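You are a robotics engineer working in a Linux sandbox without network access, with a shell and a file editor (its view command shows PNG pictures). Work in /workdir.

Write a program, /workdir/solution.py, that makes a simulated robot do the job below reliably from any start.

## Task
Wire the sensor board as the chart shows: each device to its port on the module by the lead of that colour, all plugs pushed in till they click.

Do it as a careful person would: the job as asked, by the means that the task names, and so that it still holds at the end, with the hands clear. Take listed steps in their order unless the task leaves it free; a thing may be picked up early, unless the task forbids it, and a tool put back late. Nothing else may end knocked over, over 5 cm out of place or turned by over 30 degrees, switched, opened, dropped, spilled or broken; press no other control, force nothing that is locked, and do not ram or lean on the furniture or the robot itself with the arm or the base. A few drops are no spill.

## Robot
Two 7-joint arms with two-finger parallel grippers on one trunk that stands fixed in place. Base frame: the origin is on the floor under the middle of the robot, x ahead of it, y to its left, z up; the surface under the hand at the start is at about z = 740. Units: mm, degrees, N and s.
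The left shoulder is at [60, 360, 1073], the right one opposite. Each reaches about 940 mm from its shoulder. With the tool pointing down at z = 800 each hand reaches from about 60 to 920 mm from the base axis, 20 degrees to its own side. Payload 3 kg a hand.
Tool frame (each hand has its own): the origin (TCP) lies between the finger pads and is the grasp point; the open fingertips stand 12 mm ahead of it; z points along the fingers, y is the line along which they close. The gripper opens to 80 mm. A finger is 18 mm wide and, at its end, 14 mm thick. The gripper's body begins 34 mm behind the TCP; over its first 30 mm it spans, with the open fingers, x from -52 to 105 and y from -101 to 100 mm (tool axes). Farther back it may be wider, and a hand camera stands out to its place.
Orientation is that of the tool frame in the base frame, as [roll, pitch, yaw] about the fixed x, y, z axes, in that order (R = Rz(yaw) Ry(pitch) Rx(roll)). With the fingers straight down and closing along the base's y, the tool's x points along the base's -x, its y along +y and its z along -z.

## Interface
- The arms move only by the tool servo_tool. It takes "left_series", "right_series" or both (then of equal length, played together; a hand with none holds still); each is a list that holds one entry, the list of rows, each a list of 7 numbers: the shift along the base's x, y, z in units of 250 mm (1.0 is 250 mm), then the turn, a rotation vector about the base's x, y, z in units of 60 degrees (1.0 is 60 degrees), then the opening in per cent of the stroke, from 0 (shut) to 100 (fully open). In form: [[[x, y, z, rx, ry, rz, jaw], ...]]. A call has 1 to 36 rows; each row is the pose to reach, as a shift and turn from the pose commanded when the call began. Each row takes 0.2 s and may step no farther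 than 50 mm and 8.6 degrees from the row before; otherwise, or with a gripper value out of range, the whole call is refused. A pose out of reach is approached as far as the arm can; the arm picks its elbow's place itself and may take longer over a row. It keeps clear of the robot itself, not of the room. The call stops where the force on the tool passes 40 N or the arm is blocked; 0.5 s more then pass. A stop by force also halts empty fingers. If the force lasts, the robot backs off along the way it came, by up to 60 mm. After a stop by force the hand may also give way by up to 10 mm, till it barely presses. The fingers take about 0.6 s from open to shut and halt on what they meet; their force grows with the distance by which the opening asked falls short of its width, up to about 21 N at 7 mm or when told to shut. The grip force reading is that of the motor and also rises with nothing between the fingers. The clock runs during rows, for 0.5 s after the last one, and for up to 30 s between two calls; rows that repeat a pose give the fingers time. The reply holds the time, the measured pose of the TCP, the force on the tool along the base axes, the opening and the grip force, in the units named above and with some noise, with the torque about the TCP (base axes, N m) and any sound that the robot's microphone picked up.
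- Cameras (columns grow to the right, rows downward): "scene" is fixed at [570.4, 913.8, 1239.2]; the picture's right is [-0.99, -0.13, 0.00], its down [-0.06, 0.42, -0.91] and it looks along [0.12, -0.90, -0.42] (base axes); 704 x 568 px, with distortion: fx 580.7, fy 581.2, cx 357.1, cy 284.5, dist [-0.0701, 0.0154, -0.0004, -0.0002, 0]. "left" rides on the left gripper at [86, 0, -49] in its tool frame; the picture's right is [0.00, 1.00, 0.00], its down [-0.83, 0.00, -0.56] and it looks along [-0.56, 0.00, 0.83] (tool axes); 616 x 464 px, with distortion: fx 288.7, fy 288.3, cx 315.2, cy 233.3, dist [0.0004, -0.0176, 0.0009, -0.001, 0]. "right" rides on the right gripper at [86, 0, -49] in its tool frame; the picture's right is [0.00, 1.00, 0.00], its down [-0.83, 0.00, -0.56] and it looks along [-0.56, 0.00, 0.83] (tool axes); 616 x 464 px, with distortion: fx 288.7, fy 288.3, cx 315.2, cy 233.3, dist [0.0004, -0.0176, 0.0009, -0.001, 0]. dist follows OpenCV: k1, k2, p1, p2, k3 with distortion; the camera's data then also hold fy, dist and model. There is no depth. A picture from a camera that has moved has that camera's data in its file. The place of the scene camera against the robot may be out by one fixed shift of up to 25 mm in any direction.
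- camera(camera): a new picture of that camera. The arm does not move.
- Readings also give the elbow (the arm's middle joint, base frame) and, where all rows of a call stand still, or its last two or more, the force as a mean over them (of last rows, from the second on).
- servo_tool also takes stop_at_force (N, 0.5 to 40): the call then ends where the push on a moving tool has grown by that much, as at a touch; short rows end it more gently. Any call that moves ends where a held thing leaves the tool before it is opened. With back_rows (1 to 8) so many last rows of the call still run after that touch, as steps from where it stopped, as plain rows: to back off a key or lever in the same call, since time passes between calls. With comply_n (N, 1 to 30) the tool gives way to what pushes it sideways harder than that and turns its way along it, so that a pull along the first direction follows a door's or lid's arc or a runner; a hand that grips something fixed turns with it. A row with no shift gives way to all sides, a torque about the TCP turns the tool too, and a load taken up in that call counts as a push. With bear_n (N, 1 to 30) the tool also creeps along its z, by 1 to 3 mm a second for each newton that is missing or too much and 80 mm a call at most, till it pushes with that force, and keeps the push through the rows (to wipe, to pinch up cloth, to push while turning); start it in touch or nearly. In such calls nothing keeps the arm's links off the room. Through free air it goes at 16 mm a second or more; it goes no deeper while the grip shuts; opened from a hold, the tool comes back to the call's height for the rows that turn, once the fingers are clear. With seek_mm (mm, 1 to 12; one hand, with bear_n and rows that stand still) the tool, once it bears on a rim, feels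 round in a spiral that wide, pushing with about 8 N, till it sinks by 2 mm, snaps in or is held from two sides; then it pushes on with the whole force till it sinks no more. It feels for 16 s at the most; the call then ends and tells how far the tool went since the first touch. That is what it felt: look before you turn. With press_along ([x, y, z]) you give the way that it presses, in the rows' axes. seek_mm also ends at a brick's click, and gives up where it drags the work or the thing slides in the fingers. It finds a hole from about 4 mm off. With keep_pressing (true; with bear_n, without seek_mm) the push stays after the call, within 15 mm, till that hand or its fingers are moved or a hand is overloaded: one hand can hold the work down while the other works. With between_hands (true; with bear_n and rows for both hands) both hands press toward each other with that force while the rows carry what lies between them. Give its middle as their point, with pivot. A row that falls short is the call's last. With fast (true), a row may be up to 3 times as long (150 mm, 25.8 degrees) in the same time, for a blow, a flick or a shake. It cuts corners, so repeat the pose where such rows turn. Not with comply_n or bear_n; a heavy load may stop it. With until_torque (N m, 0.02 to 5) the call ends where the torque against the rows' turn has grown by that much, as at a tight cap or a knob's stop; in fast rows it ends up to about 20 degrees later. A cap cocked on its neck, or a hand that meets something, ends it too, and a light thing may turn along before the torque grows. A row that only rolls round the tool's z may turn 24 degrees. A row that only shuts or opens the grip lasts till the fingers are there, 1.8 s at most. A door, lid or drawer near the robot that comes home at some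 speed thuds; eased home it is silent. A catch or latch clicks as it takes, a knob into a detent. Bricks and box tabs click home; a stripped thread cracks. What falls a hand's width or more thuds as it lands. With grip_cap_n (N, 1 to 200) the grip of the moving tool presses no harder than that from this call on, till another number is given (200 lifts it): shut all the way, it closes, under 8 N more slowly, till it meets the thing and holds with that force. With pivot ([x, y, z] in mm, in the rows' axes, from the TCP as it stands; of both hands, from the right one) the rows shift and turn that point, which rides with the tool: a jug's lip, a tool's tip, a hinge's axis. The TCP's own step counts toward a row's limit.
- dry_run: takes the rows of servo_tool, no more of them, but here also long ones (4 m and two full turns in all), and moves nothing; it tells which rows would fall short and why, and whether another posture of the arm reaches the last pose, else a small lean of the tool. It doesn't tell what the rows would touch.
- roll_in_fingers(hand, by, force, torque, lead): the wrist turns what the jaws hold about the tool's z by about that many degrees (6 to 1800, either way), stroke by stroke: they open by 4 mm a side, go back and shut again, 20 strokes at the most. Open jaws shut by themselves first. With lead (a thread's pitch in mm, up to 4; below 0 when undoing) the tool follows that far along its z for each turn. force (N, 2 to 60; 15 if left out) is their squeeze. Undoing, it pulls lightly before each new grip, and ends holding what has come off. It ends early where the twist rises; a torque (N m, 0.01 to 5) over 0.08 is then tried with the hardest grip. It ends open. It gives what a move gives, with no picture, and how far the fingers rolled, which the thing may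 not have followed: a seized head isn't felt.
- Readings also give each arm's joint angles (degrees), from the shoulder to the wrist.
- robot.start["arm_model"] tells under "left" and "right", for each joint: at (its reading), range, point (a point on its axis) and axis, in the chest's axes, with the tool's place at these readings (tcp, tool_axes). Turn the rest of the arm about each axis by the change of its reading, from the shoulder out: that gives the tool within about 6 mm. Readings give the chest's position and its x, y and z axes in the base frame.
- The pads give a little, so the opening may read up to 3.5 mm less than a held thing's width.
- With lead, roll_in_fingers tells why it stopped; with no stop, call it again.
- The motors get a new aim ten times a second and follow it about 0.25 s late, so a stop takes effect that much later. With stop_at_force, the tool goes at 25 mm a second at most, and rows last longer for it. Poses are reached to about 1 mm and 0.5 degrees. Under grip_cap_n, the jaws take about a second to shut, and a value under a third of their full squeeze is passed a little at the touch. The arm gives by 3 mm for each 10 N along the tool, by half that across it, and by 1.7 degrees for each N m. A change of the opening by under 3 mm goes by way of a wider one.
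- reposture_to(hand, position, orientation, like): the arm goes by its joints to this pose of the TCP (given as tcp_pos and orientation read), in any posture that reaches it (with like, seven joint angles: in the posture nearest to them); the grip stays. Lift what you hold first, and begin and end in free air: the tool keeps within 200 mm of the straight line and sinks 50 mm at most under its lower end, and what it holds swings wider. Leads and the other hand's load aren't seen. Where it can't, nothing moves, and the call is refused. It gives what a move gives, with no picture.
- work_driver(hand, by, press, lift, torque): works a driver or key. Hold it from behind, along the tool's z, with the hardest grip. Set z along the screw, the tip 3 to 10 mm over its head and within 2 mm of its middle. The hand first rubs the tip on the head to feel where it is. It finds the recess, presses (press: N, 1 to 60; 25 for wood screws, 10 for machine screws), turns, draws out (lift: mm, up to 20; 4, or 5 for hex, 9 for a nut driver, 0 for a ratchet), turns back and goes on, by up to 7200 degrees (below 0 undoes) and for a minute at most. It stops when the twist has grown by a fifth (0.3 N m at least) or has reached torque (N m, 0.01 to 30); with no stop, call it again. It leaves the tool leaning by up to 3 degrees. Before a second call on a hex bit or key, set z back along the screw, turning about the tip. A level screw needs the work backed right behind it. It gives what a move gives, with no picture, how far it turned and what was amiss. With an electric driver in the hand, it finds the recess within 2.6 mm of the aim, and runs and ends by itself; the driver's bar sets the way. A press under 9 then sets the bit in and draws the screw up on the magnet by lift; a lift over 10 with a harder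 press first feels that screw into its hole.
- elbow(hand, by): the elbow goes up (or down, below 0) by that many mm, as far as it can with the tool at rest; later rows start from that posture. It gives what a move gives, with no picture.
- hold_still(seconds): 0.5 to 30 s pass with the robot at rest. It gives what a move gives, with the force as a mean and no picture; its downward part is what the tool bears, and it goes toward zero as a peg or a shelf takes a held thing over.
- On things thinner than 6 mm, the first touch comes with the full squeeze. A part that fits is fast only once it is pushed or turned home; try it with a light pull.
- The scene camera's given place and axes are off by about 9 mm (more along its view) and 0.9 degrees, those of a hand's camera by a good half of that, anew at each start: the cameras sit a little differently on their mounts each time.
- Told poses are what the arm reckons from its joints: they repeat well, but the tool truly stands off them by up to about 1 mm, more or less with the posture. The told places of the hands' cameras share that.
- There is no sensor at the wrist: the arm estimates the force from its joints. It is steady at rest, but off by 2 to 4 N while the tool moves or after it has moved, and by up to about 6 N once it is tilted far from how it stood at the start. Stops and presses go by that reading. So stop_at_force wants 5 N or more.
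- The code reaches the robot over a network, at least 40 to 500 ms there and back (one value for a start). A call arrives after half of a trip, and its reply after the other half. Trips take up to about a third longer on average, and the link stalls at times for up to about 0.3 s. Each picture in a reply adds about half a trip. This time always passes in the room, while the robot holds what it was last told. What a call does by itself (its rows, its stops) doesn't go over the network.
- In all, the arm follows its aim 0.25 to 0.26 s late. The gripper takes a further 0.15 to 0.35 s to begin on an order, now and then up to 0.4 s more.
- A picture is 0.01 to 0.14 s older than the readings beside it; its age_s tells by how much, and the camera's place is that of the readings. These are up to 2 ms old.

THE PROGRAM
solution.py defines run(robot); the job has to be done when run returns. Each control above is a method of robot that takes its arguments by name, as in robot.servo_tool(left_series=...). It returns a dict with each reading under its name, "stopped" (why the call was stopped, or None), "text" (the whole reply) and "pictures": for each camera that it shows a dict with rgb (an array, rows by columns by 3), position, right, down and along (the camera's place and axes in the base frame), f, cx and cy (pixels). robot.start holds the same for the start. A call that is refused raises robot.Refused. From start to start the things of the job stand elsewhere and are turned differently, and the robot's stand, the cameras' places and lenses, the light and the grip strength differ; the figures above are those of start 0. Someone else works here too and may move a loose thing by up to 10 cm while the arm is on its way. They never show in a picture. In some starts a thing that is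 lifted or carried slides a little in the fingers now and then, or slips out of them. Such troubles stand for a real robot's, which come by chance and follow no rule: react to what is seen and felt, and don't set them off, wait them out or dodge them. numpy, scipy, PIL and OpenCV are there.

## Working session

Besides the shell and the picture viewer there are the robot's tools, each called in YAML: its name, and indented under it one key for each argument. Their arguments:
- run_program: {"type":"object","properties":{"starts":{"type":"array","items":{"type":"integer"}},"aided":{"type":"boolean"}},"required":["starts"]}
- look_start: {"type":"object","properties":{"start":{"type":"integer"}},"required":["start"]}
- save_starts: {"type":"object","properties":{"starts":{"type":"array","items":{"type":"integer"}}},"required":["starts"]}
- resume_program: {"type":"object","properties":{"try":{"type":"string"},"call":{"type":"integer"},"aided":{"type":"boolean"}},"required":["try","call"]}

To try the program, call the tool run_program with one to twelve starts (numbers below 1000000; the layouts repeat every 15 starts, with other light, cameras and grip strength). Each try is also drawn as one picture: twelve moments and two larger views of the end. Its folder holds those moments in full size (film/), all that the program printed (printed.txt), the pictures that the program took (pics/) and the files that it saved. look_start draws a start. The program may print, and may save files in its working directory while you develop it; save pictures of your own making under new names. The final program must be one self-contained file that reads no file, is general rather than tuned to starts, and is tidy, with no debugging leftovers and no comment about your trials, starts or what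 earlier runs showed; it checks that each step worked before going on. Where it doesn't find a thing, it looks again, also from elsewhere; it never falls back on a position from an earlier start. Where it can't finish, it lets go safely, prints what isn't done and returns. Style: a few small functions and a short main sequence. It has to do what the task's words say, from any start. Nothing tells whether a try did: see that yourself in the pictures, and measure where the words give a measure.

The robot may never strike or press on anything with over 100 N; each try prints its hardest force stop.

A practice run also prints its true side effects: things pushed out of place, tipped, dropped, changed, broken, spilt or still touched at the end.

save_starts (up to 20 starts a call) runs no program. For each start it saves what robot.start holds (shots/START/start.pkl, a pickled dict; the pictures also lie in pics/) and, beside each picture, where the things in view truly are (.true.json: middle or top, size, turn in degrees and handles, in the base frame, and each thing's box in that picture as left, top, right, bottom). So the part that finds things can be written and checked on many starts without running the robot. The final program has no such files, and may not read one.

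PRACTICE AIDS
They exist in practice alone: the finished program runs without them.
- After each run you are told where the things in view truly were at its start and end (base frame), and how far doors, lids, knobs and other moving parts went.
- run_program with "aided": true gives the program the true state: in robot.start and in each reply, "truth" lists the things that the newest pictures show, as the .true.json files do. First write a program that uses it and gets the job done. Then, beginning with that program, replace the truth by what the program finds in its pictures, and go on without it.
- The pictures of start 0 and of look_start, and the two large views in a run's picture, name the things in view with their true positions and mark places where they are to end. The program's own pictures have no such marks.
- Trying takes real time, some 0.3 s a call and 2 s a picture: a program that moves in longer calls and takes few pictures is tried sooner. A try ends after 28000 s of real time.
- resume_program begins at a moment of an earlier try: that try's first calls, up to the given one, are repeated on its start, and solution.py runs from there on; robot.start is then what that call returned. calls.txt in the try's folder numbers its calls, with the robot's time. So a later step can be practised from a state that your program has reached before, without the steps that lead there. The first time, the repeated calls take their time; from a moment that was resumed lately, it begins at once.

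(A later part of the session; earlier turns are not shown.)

```bash
cd /workdir && cat dev/p2_map.py
```

```text
# ---------------------------------------------------------------- the board and the leads on the bench

def box_distance(boxes, points):
    """Distance of each point from the nearest box."""
    return np.min([np.linalg.norm(points - np.clip(points, low, high), axis=-1) for low, high in boxes], 0)


def box_hides(boxes, eye, points):
    """Which points the boxes screen from the eye."""
    rays = points - eye + 1e-9
    hidden = np.zeros(points.shape[:-1], bool)
    for low, high in boxes:
        a, b = (low - eye) / rays, (high - eye) / rays
        hidden |= np.maximum(np.minimum(a, b).max(-1), 0) < np.minimum(np.maximum(a, b).min(-1), 1)
    return hidden


class Board:
    """The sockets, which of them are filled, the room that the board takes up and the bench's edges."""

    def __init__(self, sockets, colours):
        self.sockets, self.colours, self.tried = sockets, colours, []
        self.filled = {}        # socket: how far its plug stands out of its seat
        ys = sockets[:, 1]
        ports = [y for y in ys if np.sort(abs(ys - y))[1] < 50]
        self.solids = [((43, ys[-1] - 65, 0), (100, ys[0] + 35, 173)),              # plate
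                       ((0, ports[-1] - 32, 22), (45, ports[0] + 30, 95))]          # module
        self.solids += [((0, y - 19, 31), (45, y + 19, 141)) for y in ys if y not in ports]
        self.solids += [((-15, (a + b) / 2 - 8, 41), (0, (a + b) / 2 + 8, 57))      # capped ports
                        for a, b in zip(ports, ports[1:]) if a - b > 63]
        self.low, self.high = np.array([-300, ys[-1] - 180]), np.array([45, ys[0] + 230])

    def screens(self):
        """The boxes that hide the bench from a camera."""
        return self.solids + [((-46, y - 8, 41), (0, y + 8, 58)) for y in self.sockets[list(self.filled), 1]]

    def obstacles(self):
        """The boxes that a hand keeps out of; as it comes from above, it cannot get under a seated plug."""
        return self.solids + [((-56, y - 8, 0), (0, y + 8, 58)) for y in self.sockets[list(self.filled), 1]]

    def pair(self, colour):
        """The left and the right socket of a colour."""
        return [k for k, wanted in enumerate(self.colours) if wanted == colour]

    def find_edges(self, views):
        """Narrow the working area to the bench's front and left edge."""
        plan = Plan(views, self.solids, self.low, self.high, 0.0)
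        self.low[0] = plan.points[np.argmax(plan.masks["bare"].mean(1) > 0.5), 0, 0] + 2
        self.high[1] = plan.points[0, -1 - np.argmax(plan.masks["bare"].mean(0)[::-1] > 0.5), 1] - 2

    def inspect(self, views):
        """Check that the plugs are still in their sockets, by where each one's coloured body ends."""
        plan = Plan(views, self.solids, (-52, self.low[1]), (2, self.high[1]), SOCKET_HEIGHT + 7)
        for k in list(self.filled):
            strip = grid(np.arange(-50, 0), self.sockets[k, 1] + np.arange(-4, 5), [0])
            body = plan.masks[self.colours[k]][plan.cells(strip)].mean(1)
            fit = np.convolve(body, np.r_[-np.ones(6), np.ones(18)], "valid") / 18
            self.filled[k] = 21.5 - fit.argmax()
            self.fits = getattr(self, 'fits', {}); self.fits[k] = round(fit.max(), 2)  # DEBUG
            if fit.max() < 0.35:
                del self.filled[k]

    def faulty(self):
        """A socket whose plug stands out, or whose lead is not plugged in at its other end."""
        return next((k for k, out in self.filled.items()
                     if out > 5 or not all(j in self.filled for j in self.pair(self.colours[k]))), None)


def bench_colour(view):
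    pixels = view.rgb[::4, ::4].reshape(-1, 3)
    warm, green, _ = tints(pixels / 255)
    bluish = pixels[(warm > -0.5) & (warm < -0.08) & (abs(green) < 0.15)]
    return np.median(bluish, 0) if len(bluish) > 500 else 130 * BENCH_TINT


def sort_colours(ratio):
    """Masks of the lead colours, of metal and of bare bench in a picture given as a ratio to the bench."""
    warm, green, bright = tints(ratio)
    masks = colour_masks(ratio)
    coloured = ndimage.binary_dilation(np.any([masks[c] for c in COLOURS if c != "black"], 0), iterations=2)
    smooth = ndimage.gaussian_filter(np.nan_to_num(bright), 0.8)
    masks["black"] |= (smooth < np.where(warm > 0, 0.72, 0.55) * ndimage.grey_closing(smooth, 9)) & ~coloured
    masks = {name: ndimage.binary_opening(mask, np.ones((2, 2))) for name, mask in masks.items()}
    return masks | {"bare": (abs(warm) < 0.14) & (abs(green) < 0.14) & ~masks["black"]}


def unit(vectors):
    return vectors / np.linalg.norm(vectors, axis=-1, keepdims=True)


def hanging_score(view, masks, colour, poses):
    """How well a hanging plug fits the view at each pose: its middle, and the slope of its axis in x and y."""
    parts = ((colour, 1.0, 7.5, (-14, -10, -6, -2, 1, 4), (-6, -3, 3, 6)), (colour, 0.3, 2.5, (-36, -31, -26, -22), (-1, 1)),
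             (colour, -0.5, 0, (-14, -6, 2, 10), (-9.5, 9.5)), (colour, -0.3, 0, (-34, -30, -26), (-6, 6)),
             (colour, -0.4, 7.5, (8, 10, 13), (-4, 0, 4)), ("bare", -0.4, 7.5, (10, 13, 16), (-5, 0, 5)),
             ("black", 0.3, 4, (25, 27), (-2.5, 2.5)), ("black", -0.3, 0, (35, 37), (-2, 2)),
             ("black", -0.2, 0, (26, 29), (-6, 6)))
    middles, axes = poses[:, :3], unit(np.c_[poses[:, 3:], -np.ones(len(poses))])
    across = unit(np.cross(axes, view.position - middles))
    score = 0
    for name, weight, radius, downs, sides in parts:
        down, side = (a.reshape(-1, 1, 1) for a in np.meshgrid(downs, sides))
        skin = down * axes + side * across + np.sqrt(np.maximum(radius ** 2 - side ** 2, 0)) * np.cross(across, axes)
        pixels = view.project(middles + skin).astype(np.float32)
        score = score + weight * cv2.remap(masks[name].astype(np.float32), pixels, None, cv2.INTER_LINEAR).mean(0)
    return score


def hanging_plug(views, colour, guess):
    """The middle and the axis of a plug that hangs near a point; None unless all views show it there."""
    ratios = [view.rgb / bench_colour(view) for view in views]
    masks = [sort_colours(ratio) | {"black": np.clip((0.55 - ratio.max(-1)) / 0.2, 0, 1)} for ratio in ratios]
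    random = np.random.default_rng(0)
    poses = np.r_[guess, 0, 0] + random.uniform(-1, 1, (30000, 5)) * [55, 55, 45, 0.4, 0.4]
    for spread in np.geomspace(3, 0.4, 14):
        scores = np.array([hanging_score(view, mask, colour, poses) for view, mask in zip(views, masks)])
        best = np.argsort(-scores.sum(0))[:100]
        pose, fits = poses[best].mean(0), scores[:, best].mean(1)
        poses = np.repeat(poses[best], 20, 0) + spread * random.normal(size=(2000, 5)) * [1, 1, 1, 0.04, 0.04]
    log('  hanging', colour, pose[:3], np.degrees(np.arctan(pose[3:])), np.round(fits * 100))  # DEBUG
    if fits.mean() > 0.7 and fits.min() > 0.6:
        return pose[:3], unit(np.r_[pose[3:], -1])


class Plan:
    """A top view, one cell to the mm and sorted into colours, of what lies at a height over the bench."""

    def __init__(self, views, screens, low, high, height=PLUG_RADIUS):
        self.points = grid(np.arange(low[0], high[0]), np.arange(low[1], high[1]), [0])
        self.points[..., 2] = height(self.points[..., 0]) if callable(height) else height
        ratio = np.full(self.points.shape, np.nan)
        nearest = np.full(self.points.shape[:2], np.inf)
        for view in views:
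            colours = view.sample(self.points) / bench_colour(view)
            fingers = view.project(self.points)[..., 1] > view.centre[1] + 104
            hidden = np.isnan(colours[..., 0]) | fingers | box_hides(screens, view.position, self.points)
            distance = np.linalg.norm(self.points - view.position, axis=-1)
            better = (distance < nearest) & ~hidden
            ratio[better], nearest[better] = colours[better], distance[better]
        self.seen, self.ratio = np.isfinite(nearest), ratio  # DEBUG
        self.masks = sort_colours(ratio)

    def cells(self, points):
        cells = np.round(points[..., :2] - self.points[0, 0, :2]).astype(int)
        return tuple(np.clip(cells[..., k], 0, self.points.shape[k] - 1) for k in (0, 1))

    def plug_score(self, colour, middles, headings):
        """How well a plug (coloured body, metal collar, black nose) fits at each middle and heading."""
        own, metal, black, bare = (self.masks[name] for name in (colour, "metal", "black", "bare"))
        parts = ((own, 1.0, np.arange(-15, 5, 2), (-5.5, -2, 2, 5.5)), (own, 0.3, (-26, -23, -20), (-2, 2)),
                 (own, -0.5, np.arange(-25, 5, 4), (-10, 10)), (metal, 0.6, (7.5, 10, 12.5, 15), (-3, -1, 1, 3)),
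                 (bare, -0.4, (8, 11, 14), (-4, 0, 4)), (black, 0.5, (18.5, 21, 24, 27), (-2, 0, 2)),
                 (black, -0.3, (21, 24, 27), (-7, 7)), (black, -0.2, (31, 33), (-2, 0, 2)))
        along, across = toward(headings), toward(headings + 90)
        score = 0
        for layer, weight, us, vs in parts:
            u, v = (a.reshape(-1, 1, 1, 1) for a in np.meshgrid(us, vs))
            score = score + weight * layer[self.cells(middles[:, None] + u * along + v * across)].mean(0)
        return score

    def plugs(self, colour):
        """The plugs of one colour that lie in view, best fit first."""
        thick = ndimage.distance_transform_edt(self.masks[colour])
        found = []
        while thick.max() >= 4 and len(found) < 10:
            middle, heading = self.points.reshape(-1, 3)[thick.argmax()], 0
            thick[np.linalg.norm(self.points - middle, axis=-1) < 16] = 0
            for reach, step, turns, spread in ((14, 2, np.arange(0, 360, 10), 0), (3, 0.5, np.arange(-8, 9), 0.03)):
                steps = np.arange(-reach, reach + 0.1, step)
                middles, headings = middle + grid(steps, steps, [0]).reshape(-1, 3), heading + turns
                score = self.plug_score(colour, middles, headings)
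                best = np.argwhere(score >= score.max() - spread)[:None if spread else 1]
                middle, heading = middles[best[:, 0]].mean(0), headings[best[:, 1]].mean()
            found.append((score.max(), Plug(middle, wrap(heading))))
        plugs = []
        for score, plug in sorted(found, key=lambda pair: -pair[0]):
            if score > 1.55 and all(np.linalg.norm(plug.middle - other.middle) > 14 for other in plugs):
                plugs.append(plug)
        self.scores = sorted(round(s, 2) for s, _ in found)[::-1]  # DEBUG
        return plugs

    def trace(self, colour, start, finish=None):
        """Points 2 mm apart along a lead, from one point on it to another or to as far as it shows."""
        depth, bare = ndimage.distance_transform_edt(self.masks[colour])[::2, ::2], self.masks["bare"][::2, ::2]
        cost = np.where(depth > 0, 0.3 / np.maximum(depth, 1) ** 2, np.where(bare, 8.0, 2.0)).ravel()
        points, index = self.points[::2, ::2].reshape(-1, 3), np.arange(depth.size).reshape(depth.shape)
        pairs = ((index[1:], index[:-1]), (index[:, 1:], index[:, :-1]),
                 (index[1:, 1:], index[:-1, :-1]), (index[1:, :-1], index[:-1, 1:]))
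        a, b = (np.concatenate([pair[k].ravel() for pair in pairs]) for k in (0, 1))
        weights = (cost[a] + cost[b]) * np.linalg.norm(points[a] - points[b], axis=1) / 4
        away = np.linalg.norm(points - start, axis=1)
        total, before = dijkstra(sparse.csr_matrix((weights, (a, b)), (depth.size,) * 2), False, away.argmin(), True)
        cells = [np.argmax(away - 1.5 * total) if finish is None else np.linalg.norm(points - finish, axis=1).argmin()]
        while before[cells[-1]] >= 0:
            cells.append(before[cells[-1]])
        line = ndimage.gaussian_filter1d(points[cells[::-1]], 3, axis=0, mode="nearest")
        line = np.vstack([start, line, points[cells[0]]])
        run = np.r_[0, np.cumsum(np.linalg.norm(np.diff(line[:, :2], axis=0), axis=1))]
        return np.stack([np.interp(np.arange(0, run[-1] + 2.1, 2), run, line[:, k]) for k in range(3)], -1)
```

```bash
cd /workdir && cat dev/p3_hand.py dev/p5_act.py
```

```text
# ---------------------------------------------------------------- the hands

TILT = 32.0       # lean of the fingers toward a held plug's nose; the camera then looks straight down
SAFE = 165.0      # height at which a hand clears the board and the leads
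REACH = 775.0     # from shoulder to wrist
CAMERA, SIGHT = np.array([86, 0, -49]), np.array([-0.56, 0, 0.83])      # in the tool frame
POSTURE = {"left": [-98, 22, 105, 148, -80, 21, -106],     # elbows a little out: the wrists then stay
           "right": [-55, 22, 83, 138, -78, 33, -95]}      # clear of their limits and the arms of the room
REACHING = [-65, 36, 76, 134, -95, 33, -98]
HAND = np.vstack([block.reshape(-1, 3) for block in (      # points on a hand, in its tool frame
    grid(np.arange(-26, 27, 13), np.arange(-100, 101, 10), [-34]), grid([-32, 32], np.arange(-100, 101, 20), [-55, -95]),
    grid([-52], [-20, 0, 20], [-46]), grid([-9, 9], [-14, 0, 14], np.arange(12, -20, -3)),
    grid([0], [0], [-130, -170, -210])[:, None] + 55 * toward(np.arange(0, 360, 30)),
    grid([0], [-14, 0, 14], [0])[:, None] + [(74, 0, -57), (98, 0, -41), (115, 0, -66)])])


def tool_axes(heading, tilt):
    """Fingers pointing down and leaning by `tilt` toward `heading`, with the camera on that side."""
    angles = np.stack(np.broadcast_arrays(-tilt, heading), -1)
    return Rotation.from_euler("yz", angles, degrees=True).as_matrix() @ np.diag([1.0, -1.0, -1.0])


def touch_height(tilt):
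    """Height of the tool's origin when the fingertips touch the bench."""
    return 12 * np.cos(np.radians(tilt)) + 9 * np.sin(np.radians(abs(tilt)))


class Hand:
    """One arm with its gripper and camera, commanded in the board's frame."""

    def __init__(self, robot, name):
        self.robot, self.name, self.side = robot, name, 1 if name == "left" else -1
        self.origin, self.frame = np.array([760.0, 0.0, 740.0]), np.eye(3)
        self.mount, self.opening, self.reply = np.zeros(6), 80.0, robot.start

    @property
    def position(self):
        return (np.array(self.reply[self.name + "_tcp_pos"]) - self.origin) @ self.frame

    @property
    def axes(self):
        return self.frame.T @ Rotation.from_euler("xyz", self.reply[self.name + "_orientation"], degrees=True).as_matrix()

    @property
    def heading(self):
        return self.unwrap(np.degrees(np.arctan2(self.axes[0, 1], -self.axes[1, 1])))

    @property
    def tilt(self):
        return np.degrees(np.arcsin(self.axes[2, 0]))

    @property
    def joints(self):
        return np.array(self.reply[self.name + "_joint angles"])

    @property
    def gap(self):
        return self.reply[self.name + "_finger_gap"]

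    @property
    def has_plug(self):
        return self.opening == 0 and 11 < self.gap < 16

    @property
    def has_lead(self):
        return self.opening == 0 and 0.8 < self.gap < 16

    def unwrap(self, heading):
        """The same heading within the half turn to either side of this hand's outward direction."""
        return wrap(heading - 90 * self.side) + 90 * self.side

    def reaches(self, positions, headings, tilt):
        shoulder = (np.array([60, 360 * self.side, 1073]) - self.origin) @ self.frame
        wrists = positions - 211 * tool_axes(headings, tilt)[..., 2]
        return (np.linalg.norm(wrists - shoulder, axis=-1) < REACH) & (abs(wrap(headings - 85 * self.side)) < 112)

    def rows(self, position, heading, tilt, count):
        start, goal = np.array([self.heading, self.tilt]), np.array([heading, tilt])
        rows = []
        for share in np.arange(1, count + 1) / count:
            turn = Rotation.from_matrix(tool_axes(*(start + share * (goal - start))) @ self.axes.T).as_rotvec(degrees=True)
            rows.append([*self.frame @ (position - self.position) * share / 250, *self.frame @ turn / 60, self.opening / 0.8])
        return np.array(rows).tolist()

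    def steps(self, position, heading, tilt, pace):
        turn = np.hypot(heading - self.heading, tilt - self.tilt)
        return int(min(36, 1 + max(np.linalg.norm(position - self.position) / pace, turn / 7)))

    def servo(self, rows, **options):
        self.reply = self.robot.servo_tool(**{self.name + "_series": [rows]}, **options)
        return not self.reply["stopped"]

    def move(self, position, heading=None, tilt=TILT, pace=40, **options):
        """Go straight to a pose, `pace` mm to the row; True if the hand got there."""
        pose = np.array(position, float), self.heading if heading is None else heading, tilt
        self.servo(self.rows(*pose, self.steps(*pose, pace)), **options)
        return np.linalg.norm(self.position - position) < 4

    def stay(self, count=1, **options):
        return self.servo([[0.0] * 6 + [self.opening / 0.8]] * count, **options)

    def grip(self, opening):
        self.opening = opening
        self.stay()

    def look(self):
        picture = self.robot.camera(camera=self.name)["pictures"][self.name]
        return View(picture, self.origin, self.frame, self.mount)

    def look_at(self, point, heading, tilt, distance):
        """A picture with the point in its middle."""
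        self.move(point - tool_axes(heading, tilt) @ (CAMERA + distance * SIGHT), heading, tilt)
        return self.look()

    def rise(self):
        if self.position[2] < SAFE - 5:
            self.move([*self.position[:2], SAFE], tilt=self.tilt)

    def station(self, out):
        """A place high over the bench's front, `out` from the board's middle on this hand's side."""
        return np.array([-215, 80 + self.side * out, 235])

    def take_posture(self, joints):
        """Change the arm's posture, with the hand where it is; the old one stays if the robot finds no way."""
        with suppress(self.robot.Refused):
            self.reply = self.robot.reposture_to(hand=self.name, position=self.reply[self.name + "_tcp_pos"],
                                                 orientation=self.reply[self.name + "_orientation"], like=joints)
            _C[0] += 1; log('  repost', self.name, np.round(self.joints), np.round(self.position), self.gap)  # DEBUG

    def tidy_posture(self):
        if abs(self.joints - POSTURE[self.name]).max() > 12:
            self.take_posture(POSTURE[self.name])

    def reach_posture(self):
        """Turn the elbow outward if it has swung in, where the arm could not push toward the board."""
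        if self.joints[1] < 15:
            self.take_posture(REACHING)

    def park(self):
        """Stand aside, out of the other hand's way."""
        self.rise()
        if self.side * (self.station(180) - self.position)[1] > 100:
            self.move(self.station(180), 0)
            self.tidy_posture()
        aside = self.station(315 - 15 * self.side)
        if np.linalg.norm(self.position - aside) > 10:
            self.move(aside, 0)
        if self.joints[1] < 5:
            self.tidy_posture()


def move_both(hands, poses, pace=25):
    """Move the hands together, each to its (position, heading, tilt)."""
    moves = [(hand, np.array(position, float), *turn) for hand, (position, *turn) in zip(hands, poses)]
    count = max(hand.steps(*pose, pace) for hand, *pose in moves)
    reply = hands[0].robot.servo_tool(**{hand.name + "_series": [hand.rows(*pose, count)] for hand, *pose in moves})
    for hand in hands:
        hand.reply = reply


def settle_frame(hands, sockets):
    """Put the hands' frame on the row of sockets and return the sockets in that frame."""
    skew, face = np.polyfit(sockets[:, 1], sockets[:, 0], 1)
    shift = np.array([face, 0, sockets[0, 2] - SOCKET_HEIGHT])
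    turn = Rotation.from_euler("z", -np.arctan(skew)).as_matrix()
    for hand in hands:
        hand.origin, hand.frame = hand.origin + hand.frame @ shift, hand.frame @ turn
    return (sockets - shift) @ turn


def find_sockets(hands, offset):
    """Look at the board from several sides with each hand, and calibrate both cameras on its sockets."""
    shots = []
    for hand in hands[::-1]:
        side, mine = hand.side, []
        y = 70 + 160 * side + offset
        for x, shift, z, turn, tilt in ((-160, 0, 190, 0, -10), (-60, 0, 190, 0, 10), (-80, 0, 110, 0, -25),
                                        (-90, -90, 120, 40, -15), (-90, 90, 120, -40, -15)):
            hand.move([x, y + side * shift, z], side * (180 + turn), tilt)
            mine.append((hand, hand.look()))
        hand.move([-160, y, 180], side * 90, 20)
        hand.move([-180, y, 130], 0, 38)
        mine.insert(3, (hand, hand.look()))
        fit_row(mine, [hand])
        shots += mine
        if side < 0:
            hand.move([-180, -300, 220], 0)
    return fit_row(shots, hands)


def survey(hands):
    """The board, once the sockets that were found agree with the lines on the chart."""
    left = hands[0]
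    for offset in (0, 25, -25):
        sockets = find_sockets(hands, offset)
        if len(sockets) == 2 * len(COLOURS):
            sockets = settle_frame(hands, sockets)
            for place in ([0, 130, 350], [-20, 100, 330], [10, 160, 370]):
                left.move(place, 180, -42)
                colours = read_chart(left.look(), sockets)
                log('NOTE chart', len(sockets), colours and ''.join(c[0] for c in colours))  # DEBUG
                if colours:
                    return Board(sockets, colours)
        log('NOTE sockets', len(sockets))  # DEBUG
        left.park()
    raise Stuck("the sockets and the chart could not be made out")


def overview(hands, out=180):
    """A picture from each hand, together covering the bench in front of the board."""
    for hand in hands:
        hand.rise()
    move_both(hands, [(hand.station(out), 0, TILT) for hand in hands], pace=40)
    for hand in hands:
        hand.tidy_posture()
    return [hand.look() for hand in hands]


# ---------------------------------------------------------------- doing it

GRIP = 9.0        # from a held plug's middle back to the tool's origin ...
SAG = 8.4         # ... and from its axis up to the tool's origin
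SEATED = -17.0    # x of the middle of a plug that has clicked in
VIEW = 90.0       # height at which a hanging plug is looked at, with the bench behind it ...
HANG = 170.0      # ... and at which it is caught
PATIENCE = 3600   # seconds after which the job is given up


def look_closely(hand, board, point, heading, height):
    """A plan of the surroundings of a point, from straight above it."""
    hand.rise()
    hand.move([*(point - 45 * toward(heading))[:2], SAFE], heading)
    low, high = np.maximum(point[:2] - 65, board.low), np.minimum(point[:2] + 65, board.high)
    return Plan([hand.look()], board.screens(), low, high, height)


def find_plug(hand, board, colour, point, heading):
    """The plug that was seen at this point, as it lies now; None if it has gone."""
    plugs = look_closely(hand, board, point, heading, PLUG_RADIUS).plugs(colour)
    return next((plug for plug in plugs
                 if np.linalg.norm(plug.middle - point) < 18 and abs(wrap(plug.heading - heading)) < 20), None)


def find_cable(hand, board, colour, point, heading):
    """The cable's middle and its heading near this point; None if it has gone."""
    plan = look_closely(hand, board, point, heading, 2.5)
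    cells = plan.points[plan.masks[colour] & (np.linalg.norm(plan.points - point, axis=-1) < 13)]
    if len(cells) > 30:
        along = np.linalg.svd(cells - cells.mean(0), full_matrices=False)[2][0]
        return Plug(cells.mean(0), heading + wrap(2 * (np.degrees(np.arctan2(along[1], along[0])) - heading)) / 2)


def touch_bench(hand, tilt):
    """Lower the fingers onto the bench; False if something else is under them."""
    low = touch_height(tilt)
    spot = [*hand.position[:2], low - 4]
    for _ in range(2):
        hand.move(spot, tilt=tilt, pace=1.5, stop_at_force=6)
        if hand.position[2] < low + 4.6:
            return hand.move(hand.position + 0.7 * UP, tilt=tilt)
    return False


def rake(board, step):
    """Set the fingers, all but shut, behind a lead and draw it toward the robot."""
    hand, point, tilt = step.hand, step.point, step.tilt
    hand.opening = 3.0
    cable = find_cable(hand, board, step.colour, point, 0)
    if cable is None:
        return
    x, y, low = cable.middle[0] + step.behind - 2, point[1], touch_height(tilt)
    back = np.clip(x + 52, 0, 22)
    if all(hand.move([x - back, y, z], 0, tilt) for z in (120, low + 22)):
        hand.move([x, y, low + np.clip(-8 - x, 1, 17)], 0, tilt, pace=2, stop_at_force=6)
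        touch_bench(hand, tilt)
        hand.move([step.goal_x - 2, y, hand.position[2] + 0.5], 0, TILT, pace=5, stop_at_force=8)
        hand.move(hand.position + [np.clip(-70 - hand.position[0], -15, 12), 0, 25], pace=10)


def take(board, step):
    """Close the fingers on a plug or a cable that lies on the bench."""
    hand, tilt = step.hand, TILT * step.on_plug
    hand.opening = JAWS
    found = (find_plug if step.on_plug else find_cable)(hand, board, step.colour, step.point, step.heading)
    if found is None:
        return
    point, heading = found.middle - GRIP * step.on_plug * toward(found.heading), hand.unwrap(found.heading)
    if not clear(hand, board, point, heading, tilt, 2):
        return
    if all(hand.move([*point[:2], z], heading, tilt) for z in (SAFE, touch_height(tilt) + 18)) and touch_bench(hand, tilt):
        hand.grip(0)
        if not (hand.has_plug if step.on_plug else hand.has_lead and hand.gap < 6.5):
            hand.grip(JAWS)


def let_go(hand):
    """Set down what the hand holds and draw the fingers away from it."""
    if hand.has_lead:
        if hand.position[2] > 300:
            hand.move([-160, 10 + 20 * hand.side, 470], 90 * hand.side, pace=15)
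            hand.move([-160, 40 + 330 * hand.side, 60], pace=15)
        elif hand.position[2] > 100:
            hand.move([-160, hand.position[1], 70], pace=15)
        hand.grip(28)
        hand.move(hand.position + [-15, 0, 80], tilt=hand.tilt)


def lay_aside(hand, lane):
    """Draw a held plug over the bench to a lane and leave it there, pointing outward."""
    heading, low = 90 * hand.side, touch_height(TILT) + 1.5
    if hand.has_plug and hand.move(hand.position + 22 * UP, pace=8):
        hand.move([*(lane - GRIP * toward(heading))[:2], low + 22], heading, pace=8, stop_at_force=10)
        hand.move([*hand.position[:2], low], pace=3, stop_at_force=6)
    let_go(hand)


def pull_out(hand, top, heading):
    """Draw a held lead out from under the others; if it snags, ease it back and return False."""
    x, y, _ = hand.position
    for position, *turn in (([max(x, -170), y, 190], hand.heading, hand.tilt), (top, heading, TILT)):
        if hand.has_lead and hand.position[2] < position[2]:
            hand.move(position, *turn, pace=15, stop_at_force=15)
            if hand.has_lead and hand.reply["stopped"]:
                log('NOTE snag', hand.position)  # DEBUG
                hand.move([-140, hand.position[1] - 130 * toward(hand.heading)[1], 85], tilt=hand.tilt, pace=12)
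                return False
    return hand.has_lead


def hoist(hand, drop, heading):
    """Let a held lead hang still; returns about where its lower plug is, or None if it did not come up."""
    plug = np.array([-135, 20 + 182 * hand.side, VIEW])
    spot = plug + (68 if hand.has_plug else 36) * toward(heading) + (drop - VIEW) * UP
    if not pull_out(hand, spot + 130 * UP, heading):
        return None
    # The plug's nose rests on the bench for a moment and then leaves it slowly, which stops its swing.
    for height, pace in ((10, 15), (46, 1.5), (VIEW, 6)):
        hand.move(spot + height * UP, heading, pace=pace)
    return plug if hand.has_lead else None


def find_hanging(hand, colour, guess):
    """The middle and the axis of a hanging plug, from three sides."""
    for turns in ((160, 115, 70), (75, 110, 155)):
        views = [hand.look_at(guess, hand.side * turn, -17, 250) for turn in turns]
        keep('c', (colour, guess, [_pack(v) for v in views]))  # DEBUG
        found = hanging_plug(views, colour, guess)
        if found:
            return found


def level(holder, catcher, drop):
    """Bring the hands side by side from one over the other, with the lead slack between them."""
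    side = holder.side
    middle = np.array([-160, 20 + 100 * side, HANG])
    move_both([holder, catcher], [(middle + drop * np.array([0, 0.3 * side, 0.62]), 90 * side, TILT),
                                  (middle - drop * np.array([0, 0.3 * side, 0]), -90 * side, -30)], pace=20)
    move_both([holder, catcher], [(middle + [0, 0.39 * drop * hand.side - 60 * side, 20], 10 * hand.side, TILT)
                                  for hand in (holder, catcher)], pace=20)


def pinch(holder, catcher, middle, axis):
    """Raise a hanging plug and close the free hand on it from the side, as it would on one that lies on the bench."""
    heading, before = 90 * catcher.side, holder.position
    lean = np.arctan2(axis @ toward(heading), -axis[2])
    if abs(lean) > 0.3:
        return False
    holder.move(before + (HANG - middle[2]) * UP, pace=8)
    grip = middle + holder.position - before - GRIP * axis
    away, tilt = np.cos(lean) * toward(heading) + np.sin(lean) * UP, TILT - 90 + np.degrees(lean)
    if holder.has_lead and all(catcher.move(grip + back * away, heading, tilt, pace) for back, pace in ((60, 25), (SAG, 12))):
        catcher.grip(0)
    if not catcher.has_plug:
        catcher.grip(50)
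        catcher.move(catcher.position + 90 * away, tilt=catcher.tilt)
    return catcher.has_plug


def catch(holder, catcher, colour, drop):
    """Hang a lead from one hand, take its lower plug with the other and bring the hands level.

    A kinked lead's plug hangs aslant, so each new attempt turns the lead another way.
    """
    let_go(catcher)
    catcher.opening = 50.0
    for turn in (90, 15, 55):
        catcher.park()
        guess = hoist(holder, drop, holder.side * turn) if holder.has_lead else None
        found = guess is not None and find_hanging(catcher, colour, guess)
        if found and pinch(holder, catcher, *found):
            level(holder, catcher, drop)
            return True
    return False


def clicked(hand):
    return "snap" in hand.reply["text"].partition("heard")[2]


def rock_home(hand, socket):
    """Press on a plug that binds in its socket, and rock it up and down."""
    _, y, z = socket + SAG * UP - hand.position
    hand.servo([[0, y / 250, (z + lift) / 250, 0, 0, 0, 0] for lift in (0, 0, -1.5, -3, -3, -1, 1, 3, 3, 1, 0, 0)],
               bear_n=20, press_along=[1, 0, 0])


def plug_in(hand, board, k):
    """Push the held plug into a socket until it clicks, and let go of it either way."""
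    socket = board.sockets[k]
    hand.move(socket + [-100, 0, 70], 0, pace=25)
    in_hand(hand)  # DEBUG
    for lift in (0, -3, 3):
        if not hand.has_plug or not hand.move(socket + [-57, 0, SAG + lift], 0, pace=15):
            break
        hand.move(socket + [-44, 0, SAG + lift], 0, pace=4, stop_at_force=8)
        hand.stay(4, bear_n=15, seek_mm=5, press_along=[1, 0, 0])
        short = SEATED - GRIP - hand.position[0]
        if not clicked(hand) and -2 < short < 8:
            rock_home(hand, socket)
        if clicked(hand):
            board.filled[k] = 0
        if clicked(hand) or short < -2:     # past the seat without a click, the plug has slid in the fingers
            break
    if k not in board.filled:
        hand.move(socket + [-90, 0, SAG], 0, pace=8)
    let_go(hand)


def plug_both(hands, board, colour):
    """Plug in the two held ends of a lead, the one farther from the board's middle first."""
    ys = board.sockets[:, 1]
    (first, j), (second, k) = sorted(zip(hands, board.pair(colour)), key=lambda job: -abs(ys[job[1]] - ys.mean()))
    for y in sorted({min(ys[j], 280), ys[j]}):      # far out, a swung-in arm is at its limits and may not turn over
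        move_both([first, second], [([-170, y, 170], 0, TILT), ([-170, y + 280 * second.side, 170], 10 * second.side, TILT)])
        first.reach_posture()
    if first.has_plug and second.has_plug:
        plug_in(first, board, j)
    if j in board.filled and second.has_plug:
        first.park()
        plug_in(second, board, k)


def wire(hands, board, colour, drop):
    """With a lead in one hand, get a plug into each hand and plug both in; a plug that is lost is caught again."""
    for _ in range(4):
        catcher, holder = sorted(hands, key=lambda hand: (hand.has_plug, hand.has_lead))
        loose = holder.has_lead and not any(k in board.filled for k in board.pair(colour))
        if not loose or not catch(holder, catcher, colour, DROP if holder.has_plug else drop):
            break
        if holder.has_plug and catcher.has_plug:
            plug_both(hands, board, colour)
    free(hands)


def free(hands):
    """Leave both hands empty."""
    other, holder = sorted(hands, key=lambda hand: hand.has_lead)
    if holder.has_lead:
        let_go(other)
        other.park()
        let_go(holder)


def mend(hands, board, k):
    """Take a plug out of its socket, and plug it in again or, if its other end is loose, wire the whole lead anew."""
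    pair = board.pair(board.colours[k])
    hand = hands[pair.index(k)]
    hands[1 - pair.index(k)].park()
    hand.opening = 28.0
    grip = board.sockets[k] + [SEATED - GRIP - max(board.filled.pop(k) - 2, 0), 0, SAG]
    hand.move(grip + [-140, 0, 120], 0)
    hand.reach_posture()
    if hand.move(grip + [-15, 0, 50], 0) and hand.move(grip, pace=5, stop_at_force=8):
        hand.grip(0)
    hand.move(hand.position + [-45, 0, 0], pace=5)
    if any(j in board.filled for j in pair):
        plug_in(hand, board, k)
    else:
        wire(hands, board, board.colours[k], DROP)


def choose(hands, board, views):
    """The next step; where the pictures show none, the bench is looked at again from other places."""
    for out in (None, 250, 140):
        step = Scene(hands, board, overview(hands, out) if out else views).next_step()
        if step:
            board.tried.append(step)
            return step
    raise Stuck("no loose lead can be found or reached")


def carry_out(hands, board, step):
    hands[1 - hands.index(step.hand)].park()
    if isinstance(step, Rake):
        rake(board, step)
    elif step.lane is None:
        take(board, step)
        wire(hands, board, step.colour, step.drop)
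    else:
        take(board, step)
        lay_aside(step.hand, step.lane)


def work(hands, board):
    """Look, take one step and look again, until a look shows every plug in its socket."""
    while hands[0].reply["t"] < PATIENCE:
        views = overview(hands)
        board.inspect(views)
        inspected(hands, board, views)  # DEBUG
        if board.faulty() is not None:
            mend(hands, board, board.faulty())
        elif len(board.filled) < len(board.sockets):
            carry_out(hands, board, choose(hands, board, views))
        else:
            return
    raise Stuck("too many attempts failed")


def run(robot):
    hands, board = [Hand(robot, "left"), Hand(robot, "right")], None
    try:
        board = survey(hands)
        board.find_edges(overview(hands))
        work(hands, board)
    except (Stuck, robot.Refused) as reason:
        with suppress(robot.Refused):
            free(hands)
            overview(hands)
        left = [colour for colour in COLOURS if not (board and all(k in board.filled for k in board.pair(colour)))]
        print(f"Not done ({reason}); leads not wired: {', '.join(left)}")
```

```bash
cd /workdir && cat dev/p4_plan.py
```

```text
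# ---------------------------------------------------------------- choosing the next step

SPAN = 465.0      # between the middles of a straight lead's plugs
DROP = 427.0      # from a hand that holds one plug down to the middle of the other, hanging free
JAWS = 22.0       # opening with which the fingers come down on a plug or a cable

End = namedtuple("End", "colour plug path hidden holds")    # the path starts at this end, `hidden` short of its plug
Rake = namedtuple("Rake", "hand colour point behind tilt goal_x")
Hold = namedtuple("Hold", "hand colour point heading on_plug drop lane")       # with no lane, to wire the lead


def loop_height(x):
    """About how high a lead stands over the bench once it is plugged in."""
    return np.interp(x, [-220, -60], [15, SOCKET_HEIGHT])


def outward(path):
    """Heading of a path, at each of its points, toward its start."""
    ahead = ndimage.gaussian_filter1d(path, 4, axis=0, order=1, mode="nearest")
    return np.degrees(np.arctan2(-ahead[:, 1], -ahead[:, 0]))


def patch(point, heading, along, across):
    """Points laid out along and across a heading."""
    u, v = (a.reshape(-1, 1) for a in np.meshgrid(along, across))
    return point + u * toward(heading) + v * toward(heading + 90)


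def distance(points, lines):
    """Distance over the bench from each point to the nearest of the lines."""
    return cKDTree(np.vstack([np.full((1, 3), 1e4), *lines])[:, :2]).query(points[..., :2])[0]


def clear(hand, board, point, heading, tilt, margin=2.5):
    """Whether the hand can stand with its fingertips on the bench at this point."""
    position = point * [1, 1, 0] + touch_height(tilt) * UP
    on_bench = (point[:2] > board.low + [10, 20]).all() and point[1] < board.high[1] - 15
    return on_bench and hand.reaches(position, heading, tilt) \
        and box_distance(board.obstacles(), position + HAND @ tool_axes(heading, tilt).T).min() > margin


class Scene:
    """The leads as they lie at one moment, and what the hands can do with them."""

    def __init__(self, hands, board, views):
        self.hands, self.board = hands, board
        self.plan = Plan(views, board.screens(), board.low, board.high, 4.0)
        raised = Plan(views, board.solids, board.low, (-42, board.high[1]), loop_height)
        self.wired, self.loops, self.ends, self.outlines = [], [], [], {}
        for colour in COLOURS:
            tails = [board.sockets[k] + [-46, 0, 0] for k in board.pair(colour) if k in board.filled]
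            if tails:
                self.wired.append(colour)
                self.loops.append(raised.trace(colour, *tails))
            else:
                self.add_loose(colour)
        self.ends = [end._replace(holds=list(self.holds(end))) for end in self.ends]

    def add_loose(self, colour):
        """Find a lead on the bench: its two ends, and points that cover it for a cable's radius around each."""
        plugs = self.plan.plugs(colour)[:2]
        known = [plug.middle for plug in plugs]
        if not known:
            blobs, count = ndimage.label(self.plan.masks[colour])
            if not count:
                return
            cells = self.plan.points[blobs == np.bincount(blobs.ravel())[1:].argmax() + 1]
            known = [self.plan.trace(colour, cells[len(cells) // 2])[-1]]
        path = self.plan.trace(colour, *known)
        hidden = max(SPAN - 2 * len(path), 0) / max(2 - len(plugs), 1)
        for plug, line in zip(plugs + [None, None], (path, path[::-1])):
            self.ends.append(End(colour, plug, line, 0 if plug else hidden, []))
        self.outlines[colour] = np.vstack([path] + [patch(*plug, np.arange(-24, 27, 3), (-5, 0, 5)) for plug in plugs])

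    def covered(self, colour):
        """How many other loose leads lie over a lead: where two cross, the lower one's colour is broken."""
        def broken(one, by):
            cells, near = self.plan.cells(self.outlines[one]), distance(self.outlines[one], [self.outlines[by]]) < 4
            return (~self.plan.masks[one][cells] & self.plan.masks[by][cells] & near).sum()
        return sum(broken(colour, other) > broken(other, colour) for other in self.outlines if other != colour)

    def others(self, colour):
        return [outline for other, outline in self.outlines.items() if other != colour]

    def room(self, colour, points):
        """Free space between the points and the nearest other lead."""
        return min(distance(points, self.others(colour)).min() - 2.5, distance(points, self.loops).min() - 5)

    def bother(self, hand, point):
        """A cost for reaching over to the other hand's side, and for a spot that has been tried before."""
        over = max(hand.side * (60 - point[1]), 0)
        tried = sum(np.linalg.norm(point[:2] - step.point[:2]) < 15 for step in self.board.tried)
        return over * (1 + over / 50) + 150 * tried ** 2

    def hooks(self, end, run):
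        """Whether a lead, held `run` from its plug, has its short end under a loop."""
        nose = patch(*end.plug, np.arange(0, 30, 3), [0]) if end.plug else end.path[:1]
        return distance(np.vstack([nose, end.path[:int(run - end.hidden) // 2 + 1]]), self.loops).min() < 12

    def holds(self, end):
        """The ways, with their costs, to take a lead at this end: by the plug, or else by the cable."""
        headings = outward(end.path)
        spots = [(end.path[k], headings[k], end.hidden + 2 * k) for k in range(6, len(end.path) - 6, 3)]
        spots = [spot for spot in spots if 44 <= spot[2] <= 115] + ([(*end.plug, 0)] if end.plug else [])
        for (point, heading, run), hand in product(spots, self.hands):
            grip, tilt = (point, 0) if run else (point - 9 * toward(heading), TILT)
            room = self.room(end.colour, patch(grip + (run == 0) * 2 * toward(heading), heading,
                                               np.arange(-10, 11, 5), np.linspace(-1, 1, 13) * (JAWS / 2 + 14)))
            if room > 0 and grip[0] < -55 and clear(hand, self.board, grip, heading, tilt):
                cost = (200 + run / 3) * (run > 0) + 1500 * self.hooks(end, run) + 12 * max(7 - room, 0)
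                yield (cost + self.bother(hand, point),
                       Hold(hand, end.colour, point, hand.unwrap(heading), run == 0, SPAN - run if run else DROP, None))

    def lanes(self, hold):
        """The places, with their costs, to which a held plug can be drawn: beyond the sockets, near the front edge."""
        side = hold.hand.side
        y = side * (max(side * self.board.sockets[:, 1]) + 100)
        for x in np.arange(self.board.low[0] + 32, -105, 5):
            way, headings = np.linspace(hold.point, [x, y, 0], 40), np.linspace(hold.heading, 90 * side, 40)
            room = self.room(hold.colour, patch(way[-1], 90 * side, np.arange(-30, 31, 10), [0]))
            if room > 26 and distance(way, self.loops).min() > 30 and np.linalg.norm(way[-1] - way[0]) > 30 \
                    and all(clear(hold.hand, self.board, *pose, TILT) for pose in zip(way[::13], headings[::13])):
                hindered = sum(distance(way, [end.path]).min() < 6 or distance(way[4:], [end.path[:1]]).min() < 34
                               for end in self.ends if end.colour != hold.colour)
                yield 2 * (x - self.board.low[0]) + 20 * max(32 - room, 0) + 100 * hindered, hold._replace(lane=way[-1])

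    def leeway(self, colour, points):
        """How far these points can move toward the robot before they come close to another loose lead."""
        apart = points[:, None] - np.vstack([np.full((1, 3), -1e4), *self.others(colour)])
        return apart[(abs(apart[..., 1]) < 8) & (apart[..., 0] > 0), 0].min(initial=1e4) - 36

    def track(self, point, length):
        """Points from this one toward the robot, as far as a finger can go without straining a wired loop."""
        track = point + np.arange(0, length, 4)[:, None] * [-1, 0, 0]
        for loop in self.loops:
            taut = np.linalg.norm(track[:, None, :2] - loop[[0, -1], :2], axis=-1).sum(-1) > SPAN - 100
            track = track[np.cumsum((np.cumsum(distance(track, [loop]) < 20) > 0) & taut) == 0]
        return track

    def rakes(self, end):
        """The ways, with their costs, to draw an end toward the robot with a fingertip set behind it."""
        own = self.outlines[end.colour]
        for k in range(0, len(end.path) - 15, 3):
            point, leeway = end.path[k], self.leeway(end.colour, end.path[max(k - 30, 0):k + 10])
            crowds = leeway < 18
            track = self.track(point, min(max(point[0] + 130, 30), 70 if crowds else 0.9 * leeway))
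            if len(track) < 5 or track[-1, 0] < self.board.low[0] + 35 + 45 * crowds:
                continue
            edge = own[(abs(own[:, 1] - point[1]) < 15) & (abs(own[:, 0] - point[0]) < 30), 0].max() + 9 * (k < 20)
            cost = 1.5 * abs(end.hidden + 2 * k - 55) + 4 * max(track[-1, 0] + 120, 0) + 25 * max(8 - len(track), 0) \
                + crowds * (400 if self.trouble(end, self.wired) else 1200) \
                + 40 * sum((distance(track, [line]) < 20).any() for line in self.loops)
            for hand, tilt, behind in product(self.hands, (TILT, 45), (11, 8, 6)):
                tip = np.array([edge + behind, point[1], 0])
                if clear(hand, self.board, tip - [2, 0, 0], 0, tilt, 0.7):
                    tight = 25 * max(4 - self.room(end.colour, patch(tip, 0, (0, 3), np.arange(-14, 15, 4))), 0)
                    yield (cost + tight + 2 * (tilt - TILT) + 8 * (11 - behind) + self.bother(hand, point),
                           Rake(hand, end.colour, point, tip[0] - point[0], tilt, track[-1, 0] + edge - point[0] + 6))

    def trouble(self, end, wired):
        """How hard an end is to get at once these leads are wired: close to the board, or under a loop."""
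        x, y, _ = end.path[0]
        spans = (self.board.sockets[self.board.pair(colour), 1] for colour in wired)
        margin = np.interp(x, [-170, -155], [40, 80])
        spanned = any(low - margin < y < high + margin for high, low in spans)
        return np.interp(x, [-108, -100, -30], [0, 2200, 3200]) + spanned * np.interp(x, [-200, -110], [2200, 2800])

    def outlook(self, ends, wired):
        """The least trouble, over all orders, in wiring the leads of these ends after those that are wired."""
        def least(colour, before):
            return min(max(self.trouble(end, before), 0 if end.holds else 2300) for end in ends if end.colour == colour)
        return min(sum(least(colour, wired + list(order[:k])) for k, colour in enumerate(order))
                   for order in permutations({end.colour for end in ends}))

    def options(self, colour):
        """The steps for a lead, with their costs: wire it if that buries no other, else draw it aside, else rake it out."""
        ends = [end for end in self.ends if end.colour == colour]
        outlook = self.outlook([end for end in self.ends if end.colour != colour], self.wired + [colour])
        holds = [(cost + 150 * self.covered(colour), hold) for end in ends for cost, hold in end.holds]
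        tried = [step for step in self.board.tried if step.colour == colour]
        drawn = sum(isinstance(step, Hold) and step.lane is not None for step in tried)
        aside = drawn and any(self.trouble(end, COLOURS) == 0 for end in ends)
        depth = np.median(self.outlines[colour][:, 0]) - self.board.low[0]
        for cost, hold in holds:
            yield cost + outlook, hold
            if hold.on_plug and not aside:
                yield from ((cost + more + 400 + depth + 400 * drawn, draw) for more, draw in self.lanes(hold))
        if not any(hold.on_plug and cost < 700 for cost, hold in holds):
            base = 1200 if all(self.trouble(end, self.wired) for end in ends) else 1800
            yield from ((cost + base + depth + 50 * len(tried), rake) for end in ends for cost, rake in self.rakes(end))

    def next_step(self):
        """The cheapest Rake or Hold; None if nothing can be done."""
        options = (option for colour in self.outlines for option in self.options(colour))
        return min(options, key=lambda option: option[0], default=(0, None))[1]
```

```bash
cd /workdir && cat dev/dbg.py dev/t34.py dev/off.py; cat lg2.sh
```

```text
_F=[];_N=[0]
def log(*a):
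    if not _F:_F.append(open('log.txt','w'))
    print(*a,file=_F[0],flush=True)
def save(im,tag):
    Image.fromarray(im).save('d%02d_%s.jpg'%(_N[0],tag),quality=88)
_servo=Hand.servo
def _heard(r):return ' '.join(l for l in r['text'].split('\n') if l.startswith('heard'))[:50]
def _why(r):return (r['stopped'] or '').split('): ')[-1][:44]
def _logged(self,rows,**o):
    goal=self.position+np.array(rows[-1][:3])@self.frame*250
    ok=_servo(self,rows,**o);r=self.reply;n=self.name;_C[0]+=1
    err=np.linalg.norm(goal-self.position)
    log('  %d %s'%(_C[0],n[0]),self.position,'h%.0f'%self.heading,'E%.1f'%err,'F',np.round(r[n+'_force']).astype(int),'g%.1f'%self.gap,'q',np.round(r[n+'_joint angles']).astype(int),_why(r),_heard(r),'FAR' if err>4 and ok else '','ELBOW%d'%r['left_elbow'][1] if r['left_elbow'][1]>610 else '')
    return ok
Hand.servo=_logged;_C=[0]
_look=Hand.look
def _looked(self):
    _C[0]+=1;return _look(self)
Hand.look=_looked
_both=move_both
def move_both(hands,poses,pace=25,**k):
    _both(hands,poses,pace);r=hands[0].reply;ok=not r['stopped'];_C[0]+=1
    errs=[np.linalg.norm(h.position-p[0]) for h,p in zip(hands,poses)]
    log('  %d both'%_C[0],*[str(h.position)+' h%.0f E%.1f g%.1f F%s'%(h.heading,e,h.gap,np.round(r[h.name+'_force']).astype(int)) for h,e in zip(hands,errs)],_why(r),_heard(r),'FAR' if max(errs)>4 and ok else '','ELBOW%d'%r['left_elbow'][1] if r['left_elbow'][1]>610 else '')
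def _pack(v):
    d=dict(v.__dict__);d['rgb']=cv2.imencode('.png',v.rgb.astype(np.uint8))[1];return d
def inspected(hands,board,views):
    _N[0]+=1
    if hands[0].reply['t']>2000 and len(board.filled)<10:raise Stuck('dev time cap')
    pickle.dump((dict(board.__dict__,tried=[(type(s).__name__,tuple(s._replace(hand=None))) for s in board.tried]),[(h.origin,h.frame,h.mount) for h in hands],[_pack(v) for v in views]),open('s%02d.pkl'%_N[0],'wb'))
    log('LOOK',_N[0],'call',_C[0],' '.join('%d:%.0f/%.1f'%(k,board.filled.get(k,99),f) for k,f in sorted(getattr(board,'fits',{}).items())))
    if board.faulty() is not None or len(board.filled)==10:
        t='mend %s'%board.faulty() if board.faulty() is not None else 'DONE t%.0f'%hands[0].reply['t'];log('STEP',_N[0],t)
        im=np.ascontiguousarray(photo(Plan(views,[((900,0,0),(901,1,1))],board.low,board.high,loop_height)));cv2.putText(im,'%d %s'%(_N[0],t),(4,im.shape[0]-6),0,.5,(255,255,255),1);save(im,'step')
_next=Scene.next_step
def _stepped(self):
    s=_next(self);t=describe(s)
    log('STEP',_N[0],'call',_C[0],'t%.0f'%max(h.reply['t'] for h in self.hands),t);save(paint(self,s,'%d %s'%(_N[0],t)),'step');return s
Scene.next_step=_stepped
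def keep(tag,data):pickle.dump(data,open('%s%02d_%03d.pkl'%(tag,_N[0],_C[0]),'wb'))
def in_hand(hand):
    v=hand.look();keep('h',(_pack(v),hand.position,hand.axes,hand.name))
exec(open('/workdir/dev/off.py').read())
import sys
from multiprocessing import Pool
def edge(views,socket):
    view=min(views,key=lambda v:abs(v.position[1]-socket[1]))
    xs=np.arange(-28,-2,0.1)
    strip=grid(xs,socket[1]+np.arange(-3,3.1,0.5),[SOCKET_HEIGHT+7])
    pale=(view.sample(strip)/bench_colour(view)*BENCH_TINT).min(-1).mean(1)
    g=ndimage.gaussian_filter1d(pale,12,order=1,mode='nearest')
    return -11-xs[g.argmax()]
def one(d):
    run=d.split('/')[-1];E={}
    for f in sorted(glob.glob(d+'/s??.pkl')):
        H,B,V=load_step(run,int(f[-6:-4]))
        for k in B.filled:E.setdefault(k,[]).append(edge(V,B.sockets[k]))
    return run,E
R=Pool(8).map(one,sorted(glob.glob('/workdir/runs/02[568]_*')))
pickle.dump(R,open('/workdir/v/edges.pkl','wb'))
D=[]
for run,E in R:
    print(run[2:],'first',' '.join('%4.1f'%E[k][0] if k in E else '   -' for k in range(10)),'| shift',' '.join('%4.1f'%(E[k][-1]-E[k][0]) if k in E else '   -' for k in range(10)))
    for e in E.values():D+=list(np.array(e[1:8])-e[0])
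print(np.percentile(D,[0,1,5,50,95,99,100]),len(D))
import pickle,glob,json,time,types
for f in('p1_see','p2_map','p3_hand','p4_plan','vis'):exec(compile(open(f'/workdir/dev/{f}.py').read(),f,'exec'))
def survey_log(s):
    return pickle.load(open(glob.glob(f'/workdir/runs/00[78]_start{s}/log.pkl')[0],'rb'))
def fake_hands(O):
    hs=[Hand(types.SimpleNamespace(start={}),n) for n in('left','right')]
    for h in hs:h.origin=O
    return hs
def load_layout(s):
    S,ml,mr=pickle.load(open('/workdir/dev/cal.pkl','rb'))[s];O=np.array([S[:,0].mean(),0,S[0,2]-SOCKET_HEIGHT])
    board=Board(S-O,'yellow green purple green yellow orange purple black orange black'.split())
    views=[View(r['pictures'][c],O,np.eye(3),ml if c=='left' else mr) for t,c,r in survey_log(s) if t=='home']
    return fake_hands(O),board,views
def sheet(ims,out,cols=2,scale=1.0):
    h=max(i.shape[0] for i in ims);w=max(i.shape[1] for i in ims);rows=-(-len(ims)//cols)
    M=np.zeros((rows*(h+3),cols*(w+3),3),np.uint8)
    for k,i in enumerate(ims):M[k//cols*(h+3):k//cols*(h+3)+i.shape[0],k%cols*(w+3):k%cols*(w+3)+i.shape[1]]=i
    Image.fromarray(cv2.resize(M,None,fx=scale,fy=scale,interpolation=cv2.INTER_AREA)).save(out)
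def _unpack(d):
    v=View.__new__(View);v.__dict__.update(d);v.rgb=cv2.imdecode(d['rgb'],1).astype(np.float32);return v
def load_step(run,n):
    b,hs,vs=pickle.load(open(glob.glob(f'/workdir/runs/{run}/s{n:02d}.pkl')[0],'rb'))
    board=Board.__new__(Board);board.__dict__.update(b);hands=fake_hands(hs[0][0])
    board.tried=[globals()[t[0]](*t[1]) for t in board.tried if isinstance(t,tuple)]
    for h,(o,f,m) in zip(hands,hs):h.origin,h.frame,h.mount=o,f,m
    return hands,board,[_unpack(v) for v in vs]
python3 /workdir/lg.py "$1" | sed -E 's/ \(-?[0-9]+,-?[0-9]+\)( to -?[0-9]+)?:/:/; s/C\([0-9|,-]+\)/C/g; s/c\([0-9|,-]+\)/c/g; s/ plug//; s/\[chart 10 ygpgyopbob\]//; s/(yel|ora|gre|pur|bla)[a-z]+/\1/; s/:$//' | tr '\n' '|' | sed -E 's/\|(0[0-9][0-9]_)/\n\1/g'; echo
```

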